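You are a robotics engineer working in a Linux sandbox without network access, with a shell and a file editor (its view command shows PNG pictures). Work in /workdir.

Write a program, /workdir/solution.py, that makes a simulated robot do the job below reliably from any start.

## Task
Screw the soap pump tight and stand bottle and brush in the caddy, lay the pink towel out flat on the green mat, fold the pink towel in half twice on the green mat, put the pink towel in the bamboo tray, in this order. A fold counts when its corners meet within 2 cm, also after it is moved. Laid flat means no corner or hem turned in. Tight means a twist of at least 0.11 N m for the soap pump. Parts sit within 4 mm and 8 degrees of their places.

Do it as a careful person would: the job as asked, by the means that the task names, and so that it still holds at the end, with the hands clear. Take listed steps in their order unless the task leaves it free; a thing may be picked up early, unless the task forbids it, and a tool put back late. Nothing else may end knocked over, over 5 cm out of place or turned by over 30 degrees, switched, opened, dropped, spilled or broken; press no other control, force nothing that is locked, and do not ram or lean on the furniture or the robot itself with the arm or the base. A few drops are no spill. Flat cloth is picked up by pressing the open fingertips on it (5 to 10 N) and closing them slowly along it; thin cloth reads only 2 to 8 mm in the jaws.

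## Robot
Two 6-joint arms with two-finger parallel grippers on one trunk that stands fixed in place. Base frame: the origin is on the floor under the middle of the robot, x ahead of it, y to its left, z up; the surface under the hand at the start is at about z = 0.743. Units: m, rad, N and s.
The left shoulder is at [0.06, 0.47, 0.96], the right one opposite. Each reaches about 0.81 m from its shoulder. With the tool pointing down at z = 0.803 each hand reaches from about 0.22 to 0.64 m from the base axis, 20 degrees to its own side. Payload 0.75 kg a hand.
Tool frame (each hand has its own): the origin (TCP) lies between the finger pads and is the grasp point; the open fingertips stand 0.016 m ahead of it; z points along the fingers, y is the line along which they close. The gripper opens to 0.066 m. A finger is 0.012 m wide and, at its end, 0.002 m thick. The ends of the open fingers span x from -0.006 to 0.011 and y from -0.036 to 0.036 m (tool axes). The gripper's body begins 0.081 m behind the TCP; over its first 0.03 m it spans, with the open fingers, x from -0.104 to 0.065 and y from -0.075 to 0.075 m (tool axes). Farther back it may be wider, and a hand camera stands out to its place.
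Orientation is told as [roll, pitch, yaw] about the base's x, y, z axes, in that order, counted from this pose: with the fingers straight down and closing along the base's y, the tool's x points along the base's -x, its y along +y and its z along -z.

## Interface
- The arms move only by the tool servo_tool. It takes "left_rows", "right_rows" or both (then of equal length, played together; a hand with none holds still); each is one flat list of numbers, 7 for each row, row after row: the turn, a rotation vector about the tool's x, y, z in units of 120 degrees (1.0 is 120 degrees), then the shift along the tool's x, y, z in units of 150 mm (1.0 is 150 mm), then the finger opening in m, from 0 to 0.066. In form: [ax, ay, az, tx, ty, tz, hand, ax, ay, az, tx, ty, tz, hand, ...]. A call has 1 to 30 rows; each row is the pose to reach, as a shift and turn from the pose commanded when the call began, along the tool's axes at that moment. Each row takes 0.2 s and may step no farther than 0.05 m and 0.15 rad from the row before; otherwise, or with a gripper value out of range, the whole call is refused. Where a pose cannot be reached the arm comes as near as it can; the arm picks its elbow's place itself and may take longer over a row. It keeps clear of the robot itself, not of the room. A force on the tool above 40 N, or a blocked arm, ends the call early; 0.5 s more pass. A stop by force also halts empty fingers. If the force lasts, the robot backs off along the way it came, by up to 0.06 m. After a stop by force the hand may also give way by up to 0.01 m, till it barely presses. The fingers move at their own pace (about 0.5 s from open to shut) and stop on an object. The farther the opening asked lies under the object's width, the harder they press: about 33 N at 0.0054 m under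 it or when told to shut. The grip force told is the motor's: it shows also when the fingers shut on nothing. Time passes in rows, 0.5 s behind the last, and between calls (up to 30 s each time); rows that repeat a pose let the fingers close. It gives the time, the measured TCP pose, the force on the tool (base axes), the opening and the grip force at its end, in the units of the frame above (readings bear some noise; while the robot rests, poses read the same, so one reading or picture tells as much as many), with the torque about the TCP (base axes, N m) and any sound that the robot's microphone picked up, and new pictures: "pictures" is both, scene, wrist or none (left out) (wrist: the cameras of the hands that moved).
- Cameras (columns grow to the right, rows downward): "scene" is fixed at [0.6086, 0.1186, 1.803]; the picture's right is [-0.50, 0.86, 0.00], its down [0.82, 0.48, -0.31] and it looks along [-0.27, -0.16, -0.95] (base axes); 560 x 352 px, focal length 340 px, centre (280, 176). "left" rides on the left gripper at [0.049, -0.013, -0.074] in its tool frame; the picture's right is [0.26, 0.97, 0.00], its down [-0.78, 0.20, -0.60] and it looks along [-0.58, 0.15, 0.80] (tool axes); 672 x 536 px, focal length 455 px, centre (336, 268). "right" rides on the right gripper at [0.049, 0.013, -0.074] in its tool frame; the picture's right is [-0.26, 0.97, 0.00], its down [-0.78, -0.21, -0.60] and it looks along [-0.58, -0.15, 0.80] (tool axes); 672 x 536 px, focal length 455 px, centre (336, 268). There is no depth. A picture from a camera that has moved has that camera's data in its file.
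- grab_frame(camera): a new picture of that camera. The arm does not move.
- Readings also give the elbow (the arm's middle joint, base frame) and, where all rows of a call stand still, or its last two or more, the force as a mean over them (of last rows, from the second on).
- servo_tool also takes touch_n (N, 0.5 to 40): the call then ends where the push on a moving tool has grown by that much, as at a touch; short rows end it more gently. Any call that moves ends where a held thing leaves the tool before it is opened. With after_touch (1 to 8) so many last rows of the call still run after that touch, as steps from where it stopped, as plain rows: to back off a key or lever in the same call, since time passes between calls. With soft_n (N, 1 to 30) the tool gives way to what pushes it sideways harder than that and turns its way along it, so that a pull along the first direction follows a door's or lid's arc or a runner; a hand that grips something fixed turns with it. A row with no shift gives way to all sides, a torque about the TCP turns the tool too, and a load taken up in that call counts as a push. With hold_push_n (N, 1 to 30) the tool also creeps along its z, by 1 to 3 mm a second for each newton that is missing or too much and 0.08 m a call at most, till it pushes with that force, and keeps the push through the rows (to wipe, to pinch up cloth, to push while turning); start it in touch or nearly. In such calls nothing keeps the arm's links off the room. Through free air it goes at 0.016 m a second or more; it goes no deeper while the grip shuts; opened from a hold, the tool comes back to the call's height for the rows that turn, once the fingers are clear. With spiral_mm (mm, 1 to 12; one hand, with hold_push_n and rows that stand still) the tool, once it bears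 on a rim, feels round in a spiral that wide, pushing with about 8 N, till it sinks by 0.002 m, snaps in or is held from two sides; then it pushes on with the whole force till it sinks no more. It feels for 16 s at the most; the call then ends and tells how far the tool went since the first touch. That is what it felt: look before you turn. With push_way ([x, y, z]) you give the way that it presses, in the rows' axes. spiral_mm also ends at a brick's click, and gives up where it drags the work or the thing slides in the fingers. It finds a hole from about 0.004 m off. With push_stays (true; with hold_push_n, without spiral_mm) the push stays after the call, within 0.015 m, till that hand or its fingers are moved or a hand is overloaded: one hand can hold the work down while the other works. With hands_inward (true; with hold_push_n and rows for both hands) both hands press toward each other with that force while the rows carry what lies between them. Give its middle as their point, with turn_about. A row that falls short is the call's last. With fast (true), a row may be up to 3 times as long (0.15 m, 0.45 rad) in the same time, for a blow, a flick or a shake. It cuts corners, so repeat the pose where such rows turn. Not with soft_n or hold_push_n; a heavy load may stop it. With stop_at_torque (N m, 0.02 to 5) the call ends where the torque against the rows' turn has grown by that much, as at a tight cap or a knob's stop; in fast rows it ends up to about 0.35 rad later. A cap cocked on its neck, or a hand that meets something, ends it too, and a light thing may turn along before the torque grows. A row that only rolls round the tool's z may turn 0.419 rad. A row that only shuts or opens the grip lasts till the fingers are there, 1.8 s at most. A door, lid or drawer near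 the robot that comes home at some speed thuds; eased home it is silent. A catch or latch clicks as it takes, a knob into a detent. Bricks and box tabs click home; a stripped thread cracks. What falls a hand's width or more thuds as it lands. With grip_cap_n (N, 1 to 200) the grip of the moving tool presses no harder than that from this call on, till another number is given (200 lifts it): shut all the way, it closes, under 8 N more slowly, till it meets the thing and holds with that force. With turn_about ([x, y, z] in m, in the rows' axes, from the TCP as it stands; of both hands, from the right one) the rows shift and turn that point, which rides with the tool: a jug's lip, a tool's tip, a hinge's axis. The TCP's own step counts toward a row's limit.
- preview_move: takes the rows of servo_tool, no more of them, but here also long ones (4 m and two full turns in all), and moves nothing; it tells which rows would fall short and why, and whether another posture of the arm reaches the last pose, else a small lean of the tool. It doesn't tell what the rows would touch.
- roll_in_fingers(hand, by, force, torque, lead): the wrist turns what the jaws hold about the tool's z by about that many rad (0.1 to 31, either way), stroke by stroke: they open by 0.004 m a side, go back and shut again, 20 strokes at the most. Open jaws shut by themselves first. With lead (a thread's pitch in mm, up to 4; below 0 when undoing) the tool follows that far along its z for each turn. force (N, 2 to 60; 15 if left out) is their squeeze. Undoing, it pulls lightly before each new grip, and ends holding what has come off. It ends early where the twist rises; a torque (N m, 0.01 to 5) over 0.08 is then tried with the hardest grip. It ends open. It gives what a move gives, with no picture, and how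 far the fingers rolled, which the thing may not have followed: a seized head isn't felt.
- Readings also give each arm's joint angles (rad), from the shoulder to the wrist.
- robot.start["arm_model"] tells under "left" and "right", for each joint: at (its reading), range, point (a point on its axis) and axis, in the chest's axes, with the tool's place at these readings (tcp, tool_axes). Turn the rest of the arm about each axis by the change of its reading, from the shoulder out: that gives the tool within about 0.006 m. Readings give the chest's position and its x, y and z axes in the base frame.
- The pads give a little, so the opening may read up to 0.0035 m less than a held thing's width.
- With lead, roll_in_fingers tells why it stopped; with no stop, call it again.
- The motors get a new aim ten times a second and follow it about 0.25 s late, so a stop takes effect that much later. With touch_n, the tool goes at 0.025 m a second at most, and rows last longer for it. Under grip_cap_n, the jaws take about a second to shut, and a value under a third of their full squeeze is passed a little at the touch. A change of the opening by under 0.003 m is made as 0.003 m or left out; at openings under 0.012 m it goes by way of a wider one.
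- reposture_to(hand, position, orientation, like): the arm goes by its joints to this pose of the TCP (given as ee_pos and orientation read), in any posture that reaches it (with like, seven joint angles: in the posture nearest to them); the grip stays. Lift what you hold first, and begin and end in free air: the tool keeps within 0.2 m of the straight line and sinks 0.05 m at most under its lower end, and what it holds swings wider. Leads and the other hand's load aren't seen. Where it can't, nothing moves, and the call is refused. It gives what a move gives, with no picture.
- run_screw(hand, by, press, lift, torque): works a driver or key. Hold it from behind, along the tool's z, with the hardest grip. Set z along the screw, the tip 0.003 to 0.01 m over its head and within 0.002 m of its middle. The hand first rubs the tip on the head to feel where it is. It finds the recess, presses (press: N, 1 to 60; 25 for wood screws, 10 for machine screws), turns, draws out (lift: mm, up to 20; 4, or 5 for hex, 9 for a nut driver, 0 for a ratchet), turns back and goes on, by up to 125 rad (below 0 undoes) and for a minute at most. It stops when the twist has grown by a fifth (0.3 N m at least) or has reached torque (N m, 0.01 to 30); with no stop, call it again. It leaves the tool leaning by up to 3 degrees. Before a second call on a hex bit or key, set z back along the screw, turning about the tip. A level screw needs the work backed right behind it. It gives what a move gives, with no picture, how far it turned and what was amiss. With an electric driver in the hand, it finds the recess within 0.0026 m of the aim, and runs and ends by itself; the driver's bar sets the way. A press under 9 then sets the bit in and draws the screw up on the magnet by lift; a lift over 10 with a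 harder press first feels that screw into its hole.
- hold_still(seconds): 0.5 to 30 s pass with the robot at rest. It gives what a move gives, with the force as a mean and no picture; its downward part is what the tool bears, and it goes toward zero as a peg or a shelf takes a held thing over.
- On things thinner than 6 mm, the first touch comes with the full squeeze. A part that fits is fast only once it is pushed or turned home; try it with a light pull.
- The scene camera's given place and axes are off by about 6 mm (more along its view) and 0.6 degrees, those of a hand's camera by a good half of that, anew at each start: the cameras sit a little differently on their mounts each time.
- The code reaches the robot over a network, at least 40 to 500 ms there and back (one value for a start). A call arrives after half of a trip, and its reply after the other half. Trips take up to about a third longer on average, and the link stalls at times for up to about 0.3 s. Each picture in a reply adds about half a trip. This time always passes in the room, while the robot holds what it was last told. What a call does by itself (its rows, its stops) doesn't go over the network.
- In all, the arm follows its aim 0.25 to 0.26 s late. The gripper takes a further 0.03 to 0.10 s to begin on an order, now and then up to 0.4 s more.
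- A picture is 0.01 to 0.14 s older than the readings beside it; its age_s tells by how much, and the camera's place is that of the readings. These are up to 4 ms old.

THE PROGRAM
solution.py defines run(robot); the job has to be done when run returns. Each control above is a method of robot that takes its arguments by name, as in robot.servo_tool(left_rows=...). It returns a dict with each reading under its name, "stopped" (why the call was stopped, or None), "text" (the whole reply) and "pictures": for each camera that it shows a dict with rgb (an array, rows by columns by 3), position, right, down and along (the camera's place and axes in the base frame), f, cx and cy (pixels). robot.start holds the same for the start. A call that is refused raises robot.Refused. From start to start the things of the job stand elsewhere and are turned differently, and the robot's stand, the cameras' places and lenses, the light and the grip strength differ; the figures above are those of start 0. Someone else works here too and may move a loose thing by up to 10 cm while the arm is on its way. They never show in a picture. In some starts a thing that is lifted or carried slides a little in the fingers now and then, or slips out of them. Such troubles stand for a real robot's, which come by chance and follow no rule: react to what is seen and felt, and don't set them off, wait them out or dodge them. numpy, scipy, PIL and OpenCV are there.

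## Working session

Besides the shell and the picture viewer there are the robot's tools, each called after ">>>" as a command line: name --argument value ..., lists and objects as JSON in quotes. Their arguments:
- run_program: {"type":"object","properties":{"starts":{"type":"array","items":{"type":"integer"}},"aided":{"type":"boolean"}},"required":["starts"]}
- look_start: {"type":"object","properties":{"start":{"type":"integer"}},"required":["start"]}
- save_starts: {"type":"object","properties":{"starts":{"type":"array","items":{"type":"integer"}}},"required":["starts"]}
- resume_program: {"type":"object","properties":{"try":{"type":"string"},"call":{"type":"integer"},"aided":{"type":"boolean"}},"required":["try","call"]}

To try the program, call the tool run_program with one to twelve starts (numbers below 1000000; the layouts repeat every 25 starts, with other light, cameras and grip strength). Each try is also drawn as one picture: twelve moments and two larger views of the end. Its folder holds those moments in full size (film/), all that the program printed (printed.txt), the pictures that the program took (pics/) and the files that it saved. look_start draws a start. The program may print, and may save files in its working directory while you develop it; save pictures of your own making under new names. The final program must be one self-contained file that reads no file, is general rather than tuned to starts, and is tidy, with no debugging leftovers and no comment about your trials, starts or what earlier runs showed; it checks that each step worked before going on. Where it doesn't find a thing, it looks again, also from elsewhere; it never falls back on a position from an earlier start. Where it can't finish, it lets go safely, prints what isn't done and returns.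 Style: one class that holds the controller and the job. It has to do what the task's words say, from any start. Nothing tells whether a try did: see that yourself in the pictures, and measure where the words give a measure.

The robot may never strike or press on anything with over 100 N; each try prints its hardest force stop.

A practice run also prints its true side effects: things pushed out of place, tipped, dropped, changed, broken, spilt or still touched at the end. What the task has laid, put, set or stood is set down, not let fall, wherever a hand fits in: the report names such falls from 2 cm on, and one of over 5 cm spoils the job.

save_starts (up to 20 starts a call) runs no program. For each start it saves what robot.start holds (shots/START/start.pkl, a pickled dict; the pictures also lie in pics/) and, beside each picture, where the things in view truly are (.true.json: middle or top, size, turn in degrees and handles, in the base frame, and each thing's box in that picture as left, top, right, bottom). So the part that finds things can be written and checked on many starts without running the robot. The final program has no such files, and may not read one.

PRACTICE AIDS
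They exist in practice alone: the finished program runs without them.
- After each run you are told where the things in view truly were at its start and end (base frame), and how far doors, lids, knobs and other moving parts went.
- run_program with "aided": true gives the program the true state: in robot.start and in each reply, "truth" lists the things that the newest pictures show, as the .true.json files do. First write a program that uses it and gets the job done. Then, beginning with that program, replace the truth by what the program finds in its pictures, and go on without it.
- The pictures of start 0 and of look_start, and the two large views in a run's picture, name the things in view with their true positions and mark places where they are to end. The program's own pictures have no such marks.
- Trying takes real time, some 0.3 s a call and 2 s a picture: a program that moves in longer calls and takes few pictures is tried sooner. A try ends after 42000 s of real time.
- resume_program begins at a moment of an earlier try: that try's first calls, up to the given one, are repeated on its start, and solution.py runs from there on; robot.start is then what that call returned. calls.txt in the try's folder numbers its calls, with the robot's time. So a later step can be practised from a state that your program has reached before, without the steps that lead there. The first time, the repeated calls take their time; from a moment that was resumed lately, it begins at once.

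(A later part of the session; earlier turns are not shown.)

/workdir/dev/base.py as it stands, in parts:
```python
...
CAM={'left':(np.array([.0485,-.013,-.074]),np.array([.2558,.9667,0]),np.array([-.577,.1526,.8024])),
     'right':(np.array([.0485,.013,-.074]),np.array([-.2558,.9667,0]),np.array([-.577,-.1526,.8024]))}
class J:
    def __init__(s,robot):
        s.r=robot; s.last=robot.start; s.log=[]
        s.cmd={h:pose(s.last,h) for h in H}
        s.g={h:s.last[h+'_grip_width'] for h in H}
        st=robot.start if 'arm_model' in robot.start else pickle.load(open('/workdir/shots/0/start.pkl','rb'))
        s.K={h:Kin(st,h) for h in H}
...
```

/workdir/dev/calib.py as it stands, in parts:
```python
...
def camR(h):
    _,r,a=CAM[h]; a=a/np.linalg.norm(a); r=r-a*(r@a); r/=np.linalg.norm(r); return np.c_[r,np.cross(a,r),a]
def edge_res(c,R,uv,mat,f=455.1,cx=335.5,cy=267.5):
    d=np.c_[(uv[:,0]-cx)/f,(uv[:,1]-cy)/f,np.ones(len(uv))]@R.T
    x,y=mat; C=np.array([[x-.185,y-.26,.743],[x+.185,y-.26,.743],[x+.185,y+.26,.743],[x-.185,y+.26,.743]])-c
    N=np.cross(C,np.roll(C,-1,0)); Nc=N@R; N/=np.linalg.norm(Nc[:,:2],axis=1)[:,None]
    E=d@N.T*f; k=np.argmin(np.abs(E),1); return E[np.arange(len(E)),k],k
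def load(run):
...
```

>>> run_program --starts '[0,1]'

```text
start 0: the program ran to its end; ended at 63 s after 24 calls; force stops 0; side effects: none; picture: runs/007_start0/film.png
truly, at the start (base frame, m): stone caddy middle [0.323, 0.336, 0.757], turned -95.0 degrees; soap bottle middle [0.481, 0.389, 0.794], turned 145.0 degrees; nail brush middle [0.439, 0.316, 0.773], turned -94.0 degrees; soap pump middle [0.336, 0.429, 0.753], turned 58.0 degrees; pink towel middle [0.608, -0.288, 0.766], its own corners [[0.627, -0.371, 0.743], [0.671, -0.278, 0.743], [0.59, -0.146, 0.743], [0.65, -0.344, 0.805]], 20% lying open; green mat top [0.38, -0.005, 0.743], turned -90.0 degrees; towel tray top [0.37, -0.395, 0.746], turned -90.0 degrees; bamboo tray middle [0.37, -0.395, 0.751], turned -90.0 degrees
truly, at the end (base frame, m): stone caddy middle [0.323, 0.336, 0.757], turned -95.0 degrees; soap bottle middle [0.481, 0.389, 0.794], turned 145.0 degrees; nail brush middle [0.439, 0.316, 0.773], turned -94.0 degrees; soap pump middle [0.336, 0.429, 0.753], turned 58.0 degrees; pink towel middle [0.608, -0.288, 0.766], its own corners [[0.627, -0.371, 0.743], [0.671, -0.278, 0.743], [0.59, -0.146, 0.743], [0.65, -0.344, 0.805]], 20% lying open; green mat top [0.38, -0.005, 0.743], turned -90.0 degrees; towel tray top [0.37, -0.395, 0.746], turned -90.0 degrees; bamboo tray middle [0.37, -0.395, 0.751], turned -90.0 degrees
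.3    4.8    1.5   -2.1    6.0] F [  -0.9    2.0   -6.0] 
hold 13.8 cmd [   0.0    0.0   60.0] is [  -3.1    1.3   44.3] lag [   2.3   30.5    0.1    0.7    2.0    6.8] F [   3.0   -3.2   -4.6] 
hold 18.7 cmd [   0.0    0.0   60.0] is [  -2.5    1.0   46.1] lag [   1.4   27.5   -0.9    2.1    1.7    5.6] F [   3.1   -3.4   -3.3] 
hold 23.7 cmd [   0.0    0.0   60.0] is [  -2.4    0.8   47.5] lag [   1.5   24.6   -0.5    2.0    1.4    5.8] F [   4.0   -4.5   -3.4] 
b 24.9 cmd [   0.0    0.0   60.0] is [  -2.4    0.7   47.8] lag [   2.2   24.5   -1.4    0.6    2.4    6.9] F [   3.6   -3.6   -3.5] 
b 26.2 cmd [   0.0    0.0    0.0] is [   0.5   -2.4    7.8] lag [   2.1  -10.6   -8.5    1.4   10.6    6.5] F [   3.4   -2.4    3.3] 
b 27.6 cmd [   0.0    0.0   60.0] is [  -3.0    1.6   42.0] lag [   1.5   34.3    1.3    1.5   -0.9    5.7] F [  -1.3    0.9   -5.0] 
b 28.9 cmd [   0.0    0.0    0.0] is [   0.8   -2.4    7.5] lag [   2.2   -8.4  -11.4   -0.2   12.8    7.2] F [   2.2   -2.3    3.7] 
hold 34.0 cmd [   0.0    0.0    0.0] is [   0.4   -1.7    5.2] lag [   1.5   -6.2   -7.2    0.7    8.5    6.2] F [  -0.1   -1.4    2.8] 
hold 38.9 cmd [   0.0    0.0    0.0] is [   0.3   -1.3    4.1] lag [   1.4   -4.3   -6.8   -0.1    8.3    6.4] F [  -0.5    0.1    3.1] 
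hold 43.8 cmd [   0.0    0.0    0.0] is [   0.1   -1.0    3.3] lag [   0.7   -3.4   -5.7    1.5    7.6    5.1] F [  -1.1    1.7    2.3] 
c 45.2 cmd [   0.0    0.0   60.0] is [  -3.0    2.3   42.5] lag [   0.8   31.3    4.9    0.7   -2.3    5.3] F [  -1.8    1.6   -5.0] 
c 46.6 cmd [   0.0    0.0    0.0] is [   1.3   -2.3    8.1] lag [   1.4   -8.4  -13.7   -0.2   15.0    6.4] F [   2.2   -2.9    4.3] 
c 48.0 cmd [   0.0    0.0   60.0] is [  -2.7    1.8   42.5] lag [   1.1   33.4    1.1    0.7   -0.6    5.6] F [  -2.0    1.0   -6.2] 
c 49.3 cmd [   0.0    0.0    0.0] is [   2.0   -2.8    7.3] lag [   1.1   -4.3  -18.5   -0.2   15.7    6.1] F [   2.0   -3.8    3.7] 
slow 52.6 cmd [   0.0    0.0   60.0] is [  -2.9    2.5   42.7] lag [   0.4   31.8    3.3    0.7    0.2    4.9] F [  -1.0   -0.1   -6.0] 
slow 56.0 cmd [   0.0    0.0    0.0] is [   1.4   -1.8    6.9] lag [   0.8   -8.1  -10.0   -0.9   10.3    6.2] F [   2.4   -3.8    3.3] 
slow 59.3 cmd [   0.0    0.0   60.0] is [  -3.1    2.7   42.2] lag [   0.4   32.5    3.9    0.7    0.4    4.8] F [  -1.7    1.9   -6.7] 
slow 62.6 cmd [   0.0    0.0    0.0] is [   1.5   -2.0    7.3] lag [   0.7   -7.5  -12.6   -0.1   12.9    5.7] F [   2.9   -2.6    3.3]

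start 1: the program ran to its end; ended at 34 s after 30 calls; force stops 0; side effects: none; picture: runs/007_start1/film.png
truly, at the start (base frame, m): stone caddy middle [0.296, 0.326, 0.757], turned -91.0 degrees; soap bottle middle [0.643, 0.304, 0.794], turned 84.0 degrees; nail brush middle [0.384, 0.435, 0.773], turned -124.0 degrees; soap pump middle [0.527, 0.312, 0.753], turned -164.0 degrees; pink towel middle [0.669, -0.269, 0.766], its own corners [[0.662, -0.347, 0.743], [0.741, -0.283, 0.743], [0.706, -0.124, 0.743], [0.702, -0.325, 0.813]], 20% lying open; green mat top [0.38, -0.005, 0.743], turned -90.0 degrees; towel tray top [0.37, -0.395, 0.746], turned -90.0 degrees; bamboo tray middle [0.37, -0.395, 0.751], turned -90.0 degrees
truly, at the end (base frame, m): stone caddy middle [0.296, 0.326, 0.757], turned -91.0 degrees; soap bottle middle [0.643, 0.304, 0.794], turned 84.0 degrees; nail brush middle [0.384, 0.435, 0.773], turned -124.0 degrees; soap pump middle [0.527, 0.312, 0.753], turned -164.0 degrees; pink towel middle [0.669, -0.269, 0.766], its own corners [[0.662, -0.347, 0.743], [0.741, -0.283, 0.743], [0.706, -0.124, 0.743], [0.702, -0.325, 0.813]], 20% lying open; green mat top [0.38, -0.005, 0.743], turned -90.0 degrees; towel tray top [0.37, -0.395, 0.746], turned -90.0 degrees; bamboo tray middle [0.37, -0.395, 0.751], turned -90.0 degrees
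3.1   39.3] lag [   0.5   38.9    2.5   -4.5   -2.4    3.5] F [  -0.9    0.8   -6.5] 
b 15.4 cmd [   0.0    0.0    0.0] is [   2.7   -2.0    7.2] lag [   0.6   -5.4  -16.1   -4.8   13.1    2.5] F [   2.6   -3.0    4.4] 
 16.4 cmd [   0.0    0.0  -62.0] is [   2.2   -1.8  -53.9] lag [   1.1  -12.0   -7.4   -5.1   11.0    3.7] F [   2.0   -2.3    3.5] 
push 19.0 cmd [   0.0    0.0  -62.0] is [   2.6   -2.1  -61.6] lag [   1.2    3.9   -9.5   -6.1   -3.5    8.4] F [  -2.3    1.2   10.2] 
 20.0 cmd [   0.0    0.0    0.0] is [  -4.0    4.7  -27.9] lag [   0.9   50.5    7.3   -4.7  -20.2    6.6] F [   0.0   -0.2   -5.6] 
c 21.0 cmd [   0.0    0.0   60.0] is [  -3.0    3.9   32.1] lag [   0.3   44.3   17.9   -3.8  -22.5    3.1] F [  -0.9    0.2   -6.2] 
c 22.0 cmd [   0.0    0.0    0.0] is [   2.9   -1.7    0.1] lag [  -0.3    4.6   -9.1   -4.0   -4.7   -0.7] F [   2.2   -2.4    3.5] 
c 23.0 cmd [   0.0    0.0   60.0] is [  -2.9    4.7   31.2] lag [  -0.9   43.7   22.2   -3.9  -26.3   -0.0] F [  -0.4    0.4   -5.9] 
c 24.0 cmd [   0.0    0.0    0.0] is [   3.1   -2.1   -0.9] lag [  -0.3    8.1  -12.0   -3.2   -4.5   -1.0] F [   2.2   -1.5    3.5] 
rep 24.8 cmd [   0.0    0.0    0.0] is [   0.1    0.2   -3.8] lag [   0.4    9.0   -3.2   -2.3   -0.9    1.3] F [   0.0    0.2    2.6] 
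d 25.8 cmd [   0.0    0.0   60.0] is [  -4.6    5.4   30.2] lag [  -0.1   53.4    8.7   -2.1   -2.6   -0.3] F [  -0.5   -0.8   -5.4] 
d 26.8 cmd [   0.0    0.0    0.0] is [  -0.6    0.6   -1.8] lag [   0.5    9.5  -11.4   -1.4   16.0   -1.0] F [   2.3   -1.4    3.5] 
d 27.8 cmd [   0.0    0.0   60.0] is [  -5.3    5.1   29.7] lag [   1.0   52.5   12.0   -1.3   -5.8    0.5] F [  -0.3    1.6   -5.7] 
d 28.8 cmd [   0.0    0.0    0.0] is [  -1.2    0.9   -2.2] lag [   0.4    7.0   -5.2    0.2   10.9   -1.7] F [   1.4   -2.5    4.2] 
 30.1 cmd [   0.0    0.0    0.0] is [  -1.5    0.9   -4.3] lag [   0.8    9.6   -2.4    0.2    5.5   -1.3] F [  -4.2    3.0    3.0] 
e 31.1 cmd [   0.0    0.0   60.0] is [  -5.2    4.8   30.6] lag [   0.4   52.9    8.2    0.8   -1.6   -0.7] F [  -0.8    0.6   -5.7] 
e 32.0 cmd [   0.0    0.0    0.0] is [  -2.1    1.4   -1.1] lag [   1.2    1.5    1.2   -0.6    9.3   -0.5] F [   1.7   -1.9    3.8] 
e 33.0 cmd [   0.0    0.0   60.0] is [  -4.3    4.3   31.7] lag [  -0.1   55.0    0.3    0.7    4.1   -3.2] F [  -0.2    1.1   -5.2] 
e 34.1 cmd [   0.0    0.0    0.0] is [  -0.7    0.4   -1.2] lag [   0.4    7.9  -10.4    0.2   15.3   -1.7] F [   1.8   -2.3    3.9]
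```

```bash
cd /workdir; cat runs/007_start0/printed.txt; cat runs/007_start1/printed.txt
```

```text
 1.8 cmd [   0.0    0.0    0.0] is [  -4.7    0.1    4.5] lag [   5.8  -12.5    7.1    1.8   13.8   10.1] F [  -9.3    9.6    1.0] 
a 3.1 cmd [   0.0    0.0   60.0] is [  -3.9    1.3   42.9] lag [   3.1   30.6    4.7    1.5   -2.1    7.4] F [  -1.7    0.7   -6.6] 
a 4.6 cmd [   0.0    0.0    0.0] is [   1.0   -3.6    8.4] lag [   2.4   -6.4  -18.6    2.9   17.8    6.3] F [   1.9   -2.4    3.7] 
a 6.1 cmd [   0.0    0.0   60.0] is [  -3.7    1.3   42.1] lag [   2.8   33.1    3.0    1.5   -1.5    7.1] F [  -1.2    1.3   -5.4] 
a 7.5 cmd [   0.0    0.0    0.0] is [   0.3   -2.5    7.7] lag [   2.2  -10.2   -8.9    2.1   11.2    6.3] F [   2.3   -3.1    3.0] 
 8.8 cmd [   0.0    0.0   60.0] is [  -3.6    2.0   41.5] lag [   1.8   33.3    4.8    1.5   -2.1    6.0] F [  -0.9    2.0   -6.0] 
hold 13.8 cmd [   0.0    0.0   60.0] is [  -3.1    1.3   44.3] lag [   2.3   30.5    0.1    0.7    2.0    6.8] F [   3.0   -3.2   -4.6] 
hold 18.7 cmd [   0.0    0.0   60.0] is [  -2.5    1.0   46.1] lag [   1.4   27.5   -0.9    2.1    1.7    5.6] F [   3.1   -3.4   -3.3] 
hold 23.7 cmd [   0.0    0.0   60.0] is [  -2.4    0.8   47.5] lag [   1.5   24.6   -0.5    2.0    1.4    5.8] F [   4.0   -4.5   -3.4] 
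b 24.9 cmd [   0.0    0.0   60.0] is [  -2.4    0.7   47.8] lag [   2.2   24.5   -1.4    0.6    2.4    6.9] F [   3.6   -3.6   -3.5] 
b 26.2 cmd [   0.0    0.0    0.0] is [   0.5   -2.4    7.8] lag [   2.1  -10.6   -8.5    1.4   10.6    6.5] F [   3.4   -2.4    3.3] 
b 27.6 cmd [   0.0    0.0   60.0] is [  -3.0    1.6   42.0] lag [   1.5   34.3    1.3    1.5   -0.9    5.7] F [  -1.3    0.9   -5.0] 
b 28.9 cmd [   0.0    0.0    0.0] is [   0.8   -2.4    7.5] lag [   2.2   -8.4  -11.4   -0.2   12.8    7.2] F [   2.2   -2.3    3.7] 
hold 34.0 cmd [   0.0    0.0    0.0] is [   0.4   -1.7    5.2] lag [   1.5   -6.2   -7.2    0.7    8.5    6.2] F [  -0.1   -1.4    2.8] 
hold 38.9 cmd [   0.0    0.0    0.0] is [   0.3   -1.3    4.1] lag [   1.4   -4.3   -6.8   -0.1    8.3    6.4] F [  -0.5    0.1    3.1] 
hold 43.8 cmd [   0.0    0.0    0.0] is [   0.1   -1.0    3.3] lag [   0.7   -3.4   -5.7    1.5    7.6    5.1] F [  -1.1    1.7    2.3] 
c 45.2 cmd [   0.0    0.0   60.0] is [  -3.0    2.3   42.5] lag [   0.8   31.3    4.9    0.7   -2.3    5.3] F [  -1.8    1.6   -5.0] 
c 46.6 cmd [   0.0    0.0    0.0] is [   1.3   -2.3    8.1] lag [   1.4   -8.4  -13.7   -0.2   15.0    6.4] F [   2.2   -2.9    4.3] 
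c 48.0 cmd [   0.0    0.0   60.0] is [  -2.7    1.8   42.5] lag [   1.1   33.4    1.1    0.7   -0.6    5.6] F [  -2.0    1.0   -6.2] 
c 49.3 cmd [   0.0    0.0    0.0] is [   2.0   -2.8    7.3] lag [   1.1   -4.3  -18.5   -0.2   15.7    6.1] F [   2.0   -3.8    3.7] 
slow 52.6 cmd [   0.0    0.0   60.0] is [  -2.9    2.5   42.7] lag [   0.4   31.8    3.3    0.7    0.2    4.9] F [  -1.0   -0.1   -6.0] 
slow 56.0 cmd [   0.0    0.0    0.0] is [   1.4   -1.8    6.9] lag [   0.8   -8.1  -10.0   -0.9   10.3    6.2] F [   2.4   -3.8    3.3] 
slow 59.3 cmd [   0.0    0.0   60.0] is [  -3.1    2.7   42.2] lag [   0.4   32.5    3.9    0.7    0.4    4.8] F [  -1.7    1.9   -6.7] 
slow 62.6 cmd [   0.0    0.0    0.0] is [   1.5   -2.0    7.3] lag [   0.7   -7.5  -12.6   -0.1   12.9    5.7] F [   2.9   -2.6    3.3] 
 2.0 cmd [   0.0    0.0    0.0] is [  -2.9    4.1    4.9] lag [  -1.0  -20.4   20.5   -1.5    5.6   -0.4] F [  -8.7   10.3    1.5] 
a 3.0 cmd [   0.0    0.0   60.0] is [  -3.4    4.4   38.9] lag [  -0.9   32.4   15.7   -0.9   -9.9    1.0] F [  -0.8    1.1   -6.0] 
a 4.0 cmd [   0.0    0.0    0.0] is [   2.4   -1.6    8.6] lag [  -0.6   -9.2  -14.1   -1.7   14.8    0.1] F [   0.8   -2.6    3.8] 
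a 5.0 cmd [   0.0    0.0   60.0] is [  -2.0    2.4   39.2] lag [   0.1   42.3   -3.5   -1.6    1.5    0.2] F [  -0.2    0.1   -6.6] 
a 6.0 cmd [   0.0    0.0    0.0] is [   2.0   -2.1    6.1] lag [   0.7   -5.2  -12.5   -1.7    9.2    1.3] F [   2.0   -2.1    4.8] 
press 7.0 cmd [   0.0    0.0  -70.0] is [   3.3   -3.4  -61.3] lag [   0.6   -7.6  -18.8   -1.8   17.9    1.5] F [  -0.1   -1.5    7.2] 
press 7.8 cmd [   0.0    0.0  -80.0] is [   3.7   -3.5  -61.4] lag [   1.3  -28.3  -15.6   -5.3   32.7   11.1] F [  -8.9    7.1   21.3] 
hold 10.4 cmd [   0.0    0.0  -80.0] is [   3.8   -3.6  -61.5] lag [   1.3  -27.6  -16.5   -5.3   33.0   13.1] F [  -8.4    8.2   22.9] 
 11.4 cmd [   0.0    0.0    0.0] is [  -3.6    4.3  -20.1] lag [   0.6   38.5    1.1   -4.0   -2.8    4.0] F [  -0.8    1.2   -5.6] 
b 12.4 cmd [   0.0    0.0   60.0] is [  -2.0    2.8   39.4] lag [   0.4   40.5   -0.9   -3.7    0.1    4.1] F [  -0.4    0.7   -5.9] 
b 13.4 cmd [   0.0    0.0    0.0] is [   3.1   -2.4    6.2] lag [   0.6   -1.9  -19.0   -4.8   12.5    4.5] F [   2.4   -2.4    3.1] 
b 14.4 cmd [   0.0    0.0   60.0] is [  -2.2    3.1   39.3] lag [   0.5   38.9    2.5   -4.5   -2.4    3.5] F [  -0.9    0.8   -6.5] 
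b 15.4 cmd [   0.0    0.0    0.0] is [   2.7   -2.0    7.2] lag [   0.6   -5.4  -16.1   -4.8   13.1    2.5] F [   2.6   -3.0    4.4] 
 16.4 cmd [   0.0    0.0  -62.0] is [   2.2   -1.8  -53.9] lag [   1.1  -12.0   -7.4   -5.1   11.0    3.7] F [   2.0   -2.3    3.5] 
push 19.0 cmd [   0.0    0.0  -62.0] is [   2.6   -2.1  -61.6] lag [   1.2    3.9   -9.5   -6.1   -3.5    8.4] F [  -2.3    1.2   10.2] 
 20.0 cmd [   0.0    0.0    0.0] is [  -4.0    4.7  -27.9] lag [   0.9   50.5    7.3   -4.7  -20.2    6.6] F [   0.0   -0.2   -5.6] 
c 21.0 cmd [   0.0    0.0   60.0] is [  -3.0    3.9   32.1] lag [   0.3   44.3   17.9   -3.8  -22.5    3.1] F [  -0.9    0.2   -6.2] 
c 22.0 cmd [   0.0    0.0    0.0] is [   2.9   -1.7    0.1] lag [  -0.3    4.6   -9.1   -4.0   -4.7   -0.7] F [   2.2   -2.4    3.5] 
c 23.0 cmd [   0.0    0.0   60.0] is [  -2.9    4.7   31.2] lag [  -0.9   43.7   22.2   -3.9  -26.3   -0.0] F [  -0.4    0.4   -5.9] 
c 24.0 cmd [   0.0    0.0    0.0] is [   3.1   -2.1   -0.9] lag [  -0.3    8.1  -12.0   -3.2   -4.5   -1.0] F [   2.2   -1.5    3.5] 
rep 24.8 cmd [   0.0    0.0    0.0] is [   0.1    0.2   -3.8] lag [   0.4    9.0   -3.2   -2.3   -0.9    1.3] F [   0.0    0.2    2.6] 
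d 25.8 cmd [   0.0    0.0   60.0] is [  -4.6    5.4   30.2] lag [  -0.1   53.4    8.7   -2.1   -2.6   -0.3] F [  -0.5   -0.8   -5.4] 
d 26.8 cmd [   0.0    0.0    0.0] is [  -0.6    0.6   -1.8] lag [   0.5    9.5  -11.4   -1.4   16.0   -1.0] F [   2.3   -1.4    3.5] 
d 27.8 cmd [   0.0    0.0   60.0] is [  -5.3    5.1   29.7] lag [   1.0   52.5   12.0   -1.3   -5.8    0.5] F [  -0.3    1.6   -5.7] 
d 28.8 cmd [   0.0    0.0    0.0] is [  -1.2    0.9   -2.2] lag [   0.4    7.0   -5.2    0.2   10.9   -1.7] F [   1.4   -2.5    4.2] 
 30.1 cmd [   0.0    0.0    0.0] is [  -1.5    0.9   -4.3] lag [   0.8    9.6   -2.4    0.2    5.5   -1.3] F [  -4.2    3.0    3.0] 
e 31.1 cmd [   0.0    0.0   60.0] is [  -5.2    4.8   30.6] lag [   0.4   52.9    8.2    0.8   -1.6   -0.7] F [  -0.8    0.6   -5.7] 
e 32.0 cmd [   0.0    0.0    0.0] is [  -2.1    1.4   -1.1] lag [   1.2    1.5    1.2   -0.6    9.3   -0.5] F [   1.7   -1.9    3.8] 
e 33.0 cmd [   0.0    0.0   60.0] is [  -4.3    4.3   31.7] lag [  -0.1   55.0    0.3    0.7    4.1   -3.2] F [  -0.2    1.1   -5.2] 
e 34.1 cmd [   0.0    0.0    0.0] is [  -0.7    0.4   -1.2] lag [   0.4    7.9  -10.4    0.2   15.3   -1.7] F [   1.8   -2.3    3.9] 
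```

```bash
cd /workdir
cd dev; cat > t5.py <<'E'
from base import *
import cv2,json
def proj(p,P):
    R=np.c_[p['right'],p['down'],p['along']]; X=(np.array(P)-p['position'])@R; return X[:2]/X[2]*p['f']+[p['cx'],p['cy']]
for s in range(25):
    st=pickle.load(open(f'/workdir/shots/{s}/start.pkl','rb')); p=st['pictures']['scene']
    T={t['name']:t for t in json.load(open(f'/workdir/shots/{s}/pics/000_scene.true.json'))['things']}
    im=p['rgb'].astype(float)
    def col(P,r=2):
        u,v=np.round(proj(p,P)).astype(int); u=np.clip(u,r,559-r); v=np.clip(v,r,351-r); return np.median(im[v-r:v+r+1,u-r:u+r+1].reshape(-1,3),0)
    m=np.array(T['green mat']['top']); w=col(m+[.26,0,0]); o=f'{s:2d} white {w.astype(int)}'
    f=lambda c:'[%.2f %.2f %.2f]'%(c[1]/w[1],np.log(c[0]/w[0]*w[1]/c[1]),np.log(c[2]/w[2]*w[1]/c[1]))
    for n,P in(('mat',m+[.15,-.05,0]),('tow',T['pink towel']['centre']),('tray',m+[.05,-.42,0]),('bot',np.array(T['soap bottle']['centre'])+[0,0,.025]),('bru',np.array(T['nail brush']['centre'])+[0,0,.02]),('pump',T['soap pump']['centre']),('cad',np.array(T['stone caddy']['centre'])+[0,0,.017])): o+=' '+n+f(col(P))
    print(o)
for s in range(0,25,2):
    st=pickle.load(open(f'/workdir/shots/{s}/start.pkl','rb')); o=''
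    for h in H:
        im=st['pictures'][h]['rgb'].astype(float); a=np.median(im[20:60,250:300].reshape(-1,3) if h=='left' else im[20:60,450:500].reshape(-1,3),0); w=np.percentile(im[300:380,220:430].reshape(-1,3),75,axis=0); fi=np.median(im[200:240,20:60].reshape(-1,3) if h=='left' else im[200:240,610:650].reshape(-1,3),0)
        o+=f'{h} mat {a} white {w} finger {fi} '
    print(o)
E
python3 t5.py
```

```text
 0 white [169 170 157] mat[0.47 -0.27 -0.13] tow[0.56 0.36 0.13] tray[0.64 0.19 -0.34] bot[0.09 0.43 -0.14] bru[0.86 0.17 -0.28] pump[0.66 -0.00 0.02] cad[0.58 -0.05 0.09]
 1 white [178 183 169] mat[0.50 -0.25 -0.11] tow[0.60 0.37 0.13] tray[0.79 0.17 -0.34] bot[0.33 0.52 -0.30] bru[0.73 0.21 -0.34] pump[0.34 -0.00 -0.00] cad[0.62 -0.03 0.09]
 2 white [168 173 169] mat[0.47 -0.25 -0.12] tow[0.62 0.31 0.11] tray[0.60 0.21 -0.43] bot[0.35 0.46 -0.29] bru[0.72 0.19 -0.38] pump[0.35 0.01 0.06] cad[0.62 -0.04 0.07]
 3 white [155 155 149] mat[0.45 -0.25 -0.13] tow[0.59 0.38 0.13] tray[0.69 0.20 -0.38] bot[0.34 0.55 -0.45] bru[0.77 0.18 -0.35] pump[0.64 -0.03 0.03] cad[0.26 -0.02 0.11]
 4 white [140 152 148] mat[0.45 -0.24 -0.13] tow[0.61 0.35 0.15] tray[0.76 0.20 -0.36] bot[0.42 0.38 -0.22] bru[0.81 0.18 -0.33] pump[0.34 -0.09 0.10] cad[0.61 -0.05 0.08]
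 5 white [181 178 159] mat[0.46 -0.26 -0.10] tow[0.66 0.35 0.14] tray[0.75 0.18 -0.37] bot[0.35 0.44 -0.32] bru[0.70 0.17 -0.33] pump[0.35 -0.00 -0.04] cad[0.56 -0.05 0.10]
 6 white [184 180 160] mat[0.51 -0.27 -0.12] tow[0.67 0.34 0.16] tray[0.81 0.17 -0.34] bot[0.09 0.61 -0.15] bru[0.77 0.19 -0.30] pump[0.38 -0.01 0.01] cad[0.66 -0.04 0.11]
 7 white [166 164 142] mat[0.50 -0.28 -0.12] tow[0.32 0.41 0.11] tray[0.73 0.21 -0.33] bot[0.79 0.07 -0.05] bru[0.81 -0.01 0.03] pump[0.77 -0.02 0.04] cad[0.30 -0.10 0.06]
 8 white [169 168 148] mat[0.47 -0.26 -0.12] tow[0.68 0.30 0.13] tray[0.76 0.18 -0.31] bot[0.12 0.61 -0.35] bru[0.76 0.17 -0.32] pump[0.27 -0.01 0.01] cad[0.55 -0.06 0.14]
 9 white [155 163 158] mat[0.42 -0.25 -0.13] tow[0.61 0.35 0.13] tray[0.61 0.22 -0.42] bot[0.36 0.37 0.03] bru[0.72 0.22 -0.36] pump[0.26 0.00 0.03] cad[0.52 -0.04 0.08]
10 white [161 166 161] mat[0.45 -0.26 -0.13] tow[0.43 0.33 0.12] tray[0.66 0.18 -0.40] bot[0.33 0.47 -0.31] bru[0.44 0.22 -0.39] pump[0.70 -0.02 0.00] cad[0.36 -0.04 0.08]
11 white [190 202 201] mat[0.48 -0.28 -0.14] tow[0.60 0.33 0.11] tray[0.68 0.15 -0.37] bot[0.08 0.56 -0.19] bru[0.93 0.12 -0.29] pump[0.55 -0.06 0.06] cad[0.40 -0.04 0.05]
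12 white [184 185 185] mat[0.47 -0.26 -0.12] tow[0.61 0.33 0.12] tray[0.74 0.17 -0.38] bot[0.37 0.52 -0.38] bru[0.78 0.15 -0.30] pump[0.26 -0.02 0.02] cad[0.54 -0.05 0.08]
13 white [190 188 170] mat[0.48 -0.27 -0.15] tow[0.45 0.36 0.06] tray[0.75 0.15 -0.38] bot[0.31 0.48 -0.38] bru[0.80 0.12 -0.29] pump[0.37 -0.03 0.04] cad[0.57 -0.08 0.07]
14 white [163 164 160] mat[0.45 -0.22 -0.12] tow[0.57 0.36 0.13] tray[0.74 0.19 -0.38] bot[0.32 0.42 -0.33] bru[0.74 0.19 -0.31] pump[0.67 -0.04 0.02] cad[0.64 -0.04 0.09]
15 white [178 177 154] mat[0.44 -0.27 -0.13] tow[0.51 0.38 0.15] tray[0.69 0.17 -0.30] bot[0.34 0.45 -0.28] bru[0.73 0.18 -0.29] pump[0.59 -0.02 0.04] cad[0.47 -0.04 0.09]
16 white [213 208 192] mat[0.51 -0.26 -0.13] tow[0.58 0.36 0.10] tray[0.68 0.17 -0.39] bot[0.36 0.45 -0.25] bru[0.62 0.17 -0.30] pump[0.67 -0.02 0.01] cad[0.60 -0.03 0.06]
17 white [174 168 151] mat[0.48 -0.27 -0.11] tow[0.65 0.36 0.14] tray[0.75 0.19 -0.36] bot[0.36 0.44 -0.13] bru[0.77 0.18 -0.26] pump[0.70 -0.02 0.04] cad[0.57 -0.05 0.11]
18 white [173 165 152] mat[0.47 -0.25 -0.15] tow[0.63 0.35 0.12] tray[0.68 0.20 -0.40] bot[0.37 0.53 -0.45] bru[0.94 -0.02 0.00] pump[0.46 -0.03 0.07] cad[0.62 -0.02 0.07]
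19 white [207 204 195] mat[0.48 -0.27 -0.15] tow[0.52 0.34 0.10] tray[0.69 0.16 -0.36] bot[0.27 0.10 0.01] bru[0.82 0.15 -0.27] pump[0.61 -0.01 0.01] cad[0.65 -0.05 0.05]
20 white [150 157 150] mat[0.46 -0.26 -0.12] tow[0.50 0.38 0.14] tray[0.57 0.24 -0.38] bot[0.36 0.48 -0.36] bru[0.68 0.23 -0.38] pump[0.34 -0.05 0.05] cad[0.58 -0.06 0.08]
21 white [203 208 209] mat[0.53 -0.27 -0.12] tow[0.63 0.31 0.12] tray[0.72 0.17 -0.39] bot[0.41 0.50 -0.46] bru[0.81 0.14 -0.27] pump[0.33 -0.04 0.04] cad[0.63 -0.05 0.08]
22 white [168 165 151] mat[0.47 -0.28 -0.12] tow[0.46 0.37 0.13] tray[0.64 0.21 -0.39] bot[0.39 0.43 -0.22] bru[1.05 -0.02 0.02] pump[1.04 -0.02 0.02] cad[0.67 -0.05 0.10]
23 white [167 167 163] mat[0.45 -0.27 -0.12] tow[0.57 0.33 0.11] tray[0.72 0.18 -0.33] bot[0.31 0.46 -0.32] bru[0.62 0.22 -0.37] pump[0.24 0.00 0.05] cad[0.32 -0.04 0.11]
24 white [152 152 142] mat[0.45 -0.25 -0.11] tow[0.55 0.32 0.15] tray[0.73 0.19 -0.36] bot[0.35 0.35 -0.16] bru[0.63 0.23 -0.32] pump[0.30 -0.02 0.07] cad[0.37 -0.04 0.09]
left mat [45. 64. 55.] white [164. 173. 169.] finger [30. 32. 30.] right mat [53. 69. 57.] white [154. 149. 136.] finger [35. 33. 30.] 
left mat [54. 76. 65.] white [175. 183. 181.] finger [35. 37. 35.] right mat [57. 75. 61.] white [168. 169. 156.] finger [29. 29. 26.] 
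left mat [ 57. 118. 122.] white [ 87. 127. 131.] finger [37. 39. 37.] right mat [59. 79. 67.] white [161. 156. 147.] finger [41. 40. 37.] 
left mat [52. 69. 54.] white [168. 168. 155.] finger [34. 34. 30.] right mat [67. 87. 72.] white [178. 178. 165.] finger [49. 46. 42.] 
left mat [62. 82. 66.] white [191. 193. 179.] finger [43. 43. 38.] right mat [54. 74. 61.] white [173. 174. 160.] finger [48. 47. 43.] 
left mat [60. 80. 67.] white [187. 192. 185.] finger [40. 41. 38.] right mat [60. 80. 66.] white [173. 174. 165.] finger [31. 31. 28.] 
left mat [62. 85. 75.] white [197. 205. 207.] finger [40. 43. 42.] right mat [56. 77. 63.] white [166. 171. 161.] finger [37. 38. 34.] 
left mat [52. 71. 62.] white [155. 163. 162.] finger [33. 35. 34.] right mat [59. 83. 74.] white [168. 175. 173.] finger [40. 40. 38.] 
left mat [63. 80. 64.] white [202. 198. 188.] finger [44. 43. 38.] right mat [63. 84. 67.] white [163. 158. 146.] finger [38. 35. 30.] 
left mat [60. 77. 61.] white [200. 197. 184.] finger [42. 40. 35.] right mat [60. 79. 66.] white [153. 128. 129.] finger [39. 39. 35.] 
left mat [44. 59. 48.] white [168. 174. 165.] finger [33. 34. 31.] right mat [49. 72. 62.] white [154. 171. 167.] finger [33. 35. 33.] 
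left mat [46. 60. 50.] white [164. 162. 153.] finger [33. 32. 29.] right mat [75. 95. 81.] white [195. 191. 179.] finger [46. 43. 40.] 
left mat [42. 53. 43.] white [159. 155. 145.] finger [32. 31. 28.] right mat [52. 70. 59.] white [138. 103. 110.] finger [41. 40. 37.] 
```

```bash
cd /workdir/dev; cat > design.py <<'E'
from calib import *
st=pickle.load(open('/workdir/shots/0/start.pkl','rb')); h='left'; K=Kin(st,h); rng=np.random.default_rng(0)
mask=np.ones((536,672),np.uint8); cv2.fillPoly(mask,[np.array([[0,105],[205,100],[205,180],[0,535]]),np.array([[480,180],[450,236],[510,535],[671,535],[671,275]])],0)
def cam(q,x):
    p,R=K.fk(q+x[:6]); return p+R@(CAM[h][0]+x[6:9]),R@rv(x[9:12])@camR(h)
def info(q,mat):
    x,y=mat; C=np.array([[x-.185,y-.26,.743],[x+.185,y-.26,.743],[x+.185,y+.26,.743],[x-.185,y+.26,.743]]); c,R=cam(q,np.zeros(12)); uv=[]
    for k in range(4):
        P=C[k]+(C[(k+1)%4]-C[k])*np.linspace(0,1,40)[:,None]; X=(P-c)@R; u=X[:,:2]/X[:,2:]*455+[336,268]
        ok=(X[:,2]>0)&(u>25).all(1)&(u<[647,511]).all(1)&~((P[:,0]>x+.1)&(P[:,1]<y-.1)); u=u[ok]; u=u[mask[u[:,1].astype(int),u[:,0].astype(int)]>0]
        if len(u)>5: uv+=[u[0],u[-1]]
    if len(uv)<4: return None
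    uv=np.array(uv); mid=uv.reshape(-1,2,2).mean(1).repeat(2,0); uv=uv*.95+mid*.05
    def f(x):
        c,R=cam(q,x); Rm=rv([0,0,x[14]]); m=np.r_[mat,0]; return edge_res(Rm@(c-m)+m+np.r_[x[12:14],0],Rm@R,uv,mat)[0]
    J=np.array([(f(np.eye(15)[i]*1e-5)-f(np.zeros(15)))/1e-5 for i in range(15)]).T
    S=J[:,:6]@J[:,:6].T*.002**2+np.eye(len(J))*.3**2
    return J.T@np.linalg.solve(S,J)
cand=[]
mats=[(.38,-.005),(.43,.045),(.43,-.045)]
while len(cand)<500:
    q=np.round([rng.uniform(0,1.2),rng.uniform(-.8,.7),rng.uniform(.7,2.5),rng.uniform(-1,1),rng.uniform(.4,2),rng.uniform(-2.6,2.6)],1)
    p,R=K.fk(q)
    if not(.97<p[2]<1.25 and .24<p[0]<.55 and p[1]>.15 and (p-.1*R[:,2]-.11*R[:,0])[1]>.13 and R[2,2]<-.6): continue
    I=[info(q,m) for m in mats]
    if all(i is not None for i in I): cand.append((q,I))
T=[]
for p,R in[([.45,.35,.77],R0),([.3,.4,.8],R0),([.4,.0,.86],R0),([.55,.1,.76],rv([0,0,1])@R0),([.25,.15,.76],rv([0,0,-1.5])@R0),([.42,0,.86],rv([0,0,-.9])@rv([0,-1.6,0])@R0)]:
    q,ok=K.ik(np.array(p),R,[.8,.5,1.9,0,-.8 if R[2,2]>-.5 else 1,0]); J=K.jac(q)[2]; J[3:]*=.1; T.append(np.c_[J,np.zeros((6,9))])
T=np.vstack(T); P0=np.diag(1/np.r_[[.02,.01,.01,.03,.03,.04],[.0004]*3,[.003]*3,.003,.003,.004]**2)
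cost=lambda S:np.mean([np.sqrt(np.trace(T@np.linalg.solve(P0+sum(cand[i][1][m] for i in S),T.T))/6) for m in range(3)])*1000
for n in(4,5,6,8):
    S=list(range(n))
    for it in range(2):
        for k in range(n): S[k]=min((i for i in range(len(cand)) if i not in S[:k]+S[k+1:]),key=lambda i:cost(S[:k]+[i]+S[k+1:]))
    print(n,cost(S))
    for i in sorted(S,key=lambda i:cand[i][0][5]): print('   ',cand[i][0],K.fk(cand[i][0])[0],K.fk(cand[i][0])[1][:,2])
E
time python3 design.py
```

```text
4 2.073809175691313
    [ 0.1 -0.7  2.5  0.5  0.7 -2.6] [0.3198 0.3819 1.0148] [ 0.5818 -0.3694 -0.7246]
    [ 0.   0.5  1.4  0.6  1.9 -1.1] [0.4284 0.3632 0.9712] [-0.5581 -0.535  -0.6343]
    [ 1.1 -0.3  2.3 -0.8  1.   0. ] [0.2991 0.2658 0.9879] [ 0.6502  0.0527 -0.758 ]
    [ 1.  -0.3  2.3  0.   0.5  2. ] [0.2549 0.1668 0.9793] [ 0.3238 -0.5029 -0.8014]
5 1.9996434509946128
    [ 0.1 -0.7  2.5  0.5  0.7 -2.6] [0.3198 0.3819 1.0148] [ 0.5818 -0.3694 -0.7246]
    [ 0.   0.5  1.4  0.6  1.9 -1.1] [0.4284 0.3632 0.9712] [-0.5581 -0.535  -0.6343]
    [ 1.1 -0.3  2.3 -0.8  1.   0. ] [0.2991 0.2658 0.9879] [ 0.6502  0.0527 -0.758 ]
    [0.3 0.6 0.8 0.9 1.6 1.5] [0.5197 0.1642 1.1016] [-0.1578 -0.7703 -0.6179]
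    [ 1.  -0.3  2.3  0.   0.5  2. ] [0.2549 0.1668 0.9793] [ 0.3238 -0.5029 -0.8014]
6 1.9386613092974874
    [ 0.1 -0.7  2.5  0.5  0.7 -2.6] [0.3198 0.3819 1.0148] [ 0.5818 -0.3694 -0.7246]
    [ 0.   0.3  1.4  0.2  1.9 -1.8] [0.415  0.4324 1.0151] [-0.4403 -0.1888 -0.8778]
    [ 0.   0.5  1.4  0.6  1.9 -1.1] [0.4284 0.3632 0.9712] [-0.5581 -0.535  -0.6343]
    [ 0.9 -0.3  2.3 -1.   0.9 -0.4] [0.3612 0.3022 1.0107] [ 0.7581  0.1043 -0.6438]
    [ 1.1 -0.3  2.3 -0.8  1.   0. ] [0.2991 0.2658 0.9879] [ 0.6502  0.0527 -0.758 ]
    [ 1.  -0.3  2.3  0.   0.5  2. ] [0.2549 0.1668 0.9793] [ 0.3238 -0.5029 -0.8014]
8 1.8599247660819649
    [ 0.1 -0.7  2.5  0.5  0.7 -2.6] [0.3198 0.3819 1.0148] [ 0.5818 -0.3694 -0.7246]
    [ 0.   0.3  1.4  0.2  1.9 -1.8] [0.415  0.4324 1.0151] [-0.4403 -0.1888 -0.8778]
    [ 0.   0.5  1.4  0.6  1.9 -1.1] [0.4284 0.3632 0.9712] [-0.5581 -0.535  -0.6343]
    [ 0.6 -0.2  2.1  0.5  0.7 -1.1] [0.3475 0.1984 1.0126] [ 0.2721 -0.561  -0.7818]
    [ 0.9 -0.3  2.3 -1.   0.9 -0.4] [0.3612 0.3022 1.0107] [ 0.7581  0.1043 -0.6438]
    [ 1.1 -0.3  2.3 -0.8  1.   0. ] [0.2991 0.2658 0.9879] [ 0.6502  0.0527 -0.758 ]
    [0.3 0.6 0.8 0.9 1.6 1.5] [0.5197 0.1642 1.1016] [-0.1578 -0.7703 -0.6179]
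    [ 1.  -0.3  2.3  0.   0.5  2. ] [0.2549 0.1668 0.9793] [ 0.3238 -0.5029 -0.8014]
real	0m11.939s
user	0m12.044s
sys	0m0.068s
```

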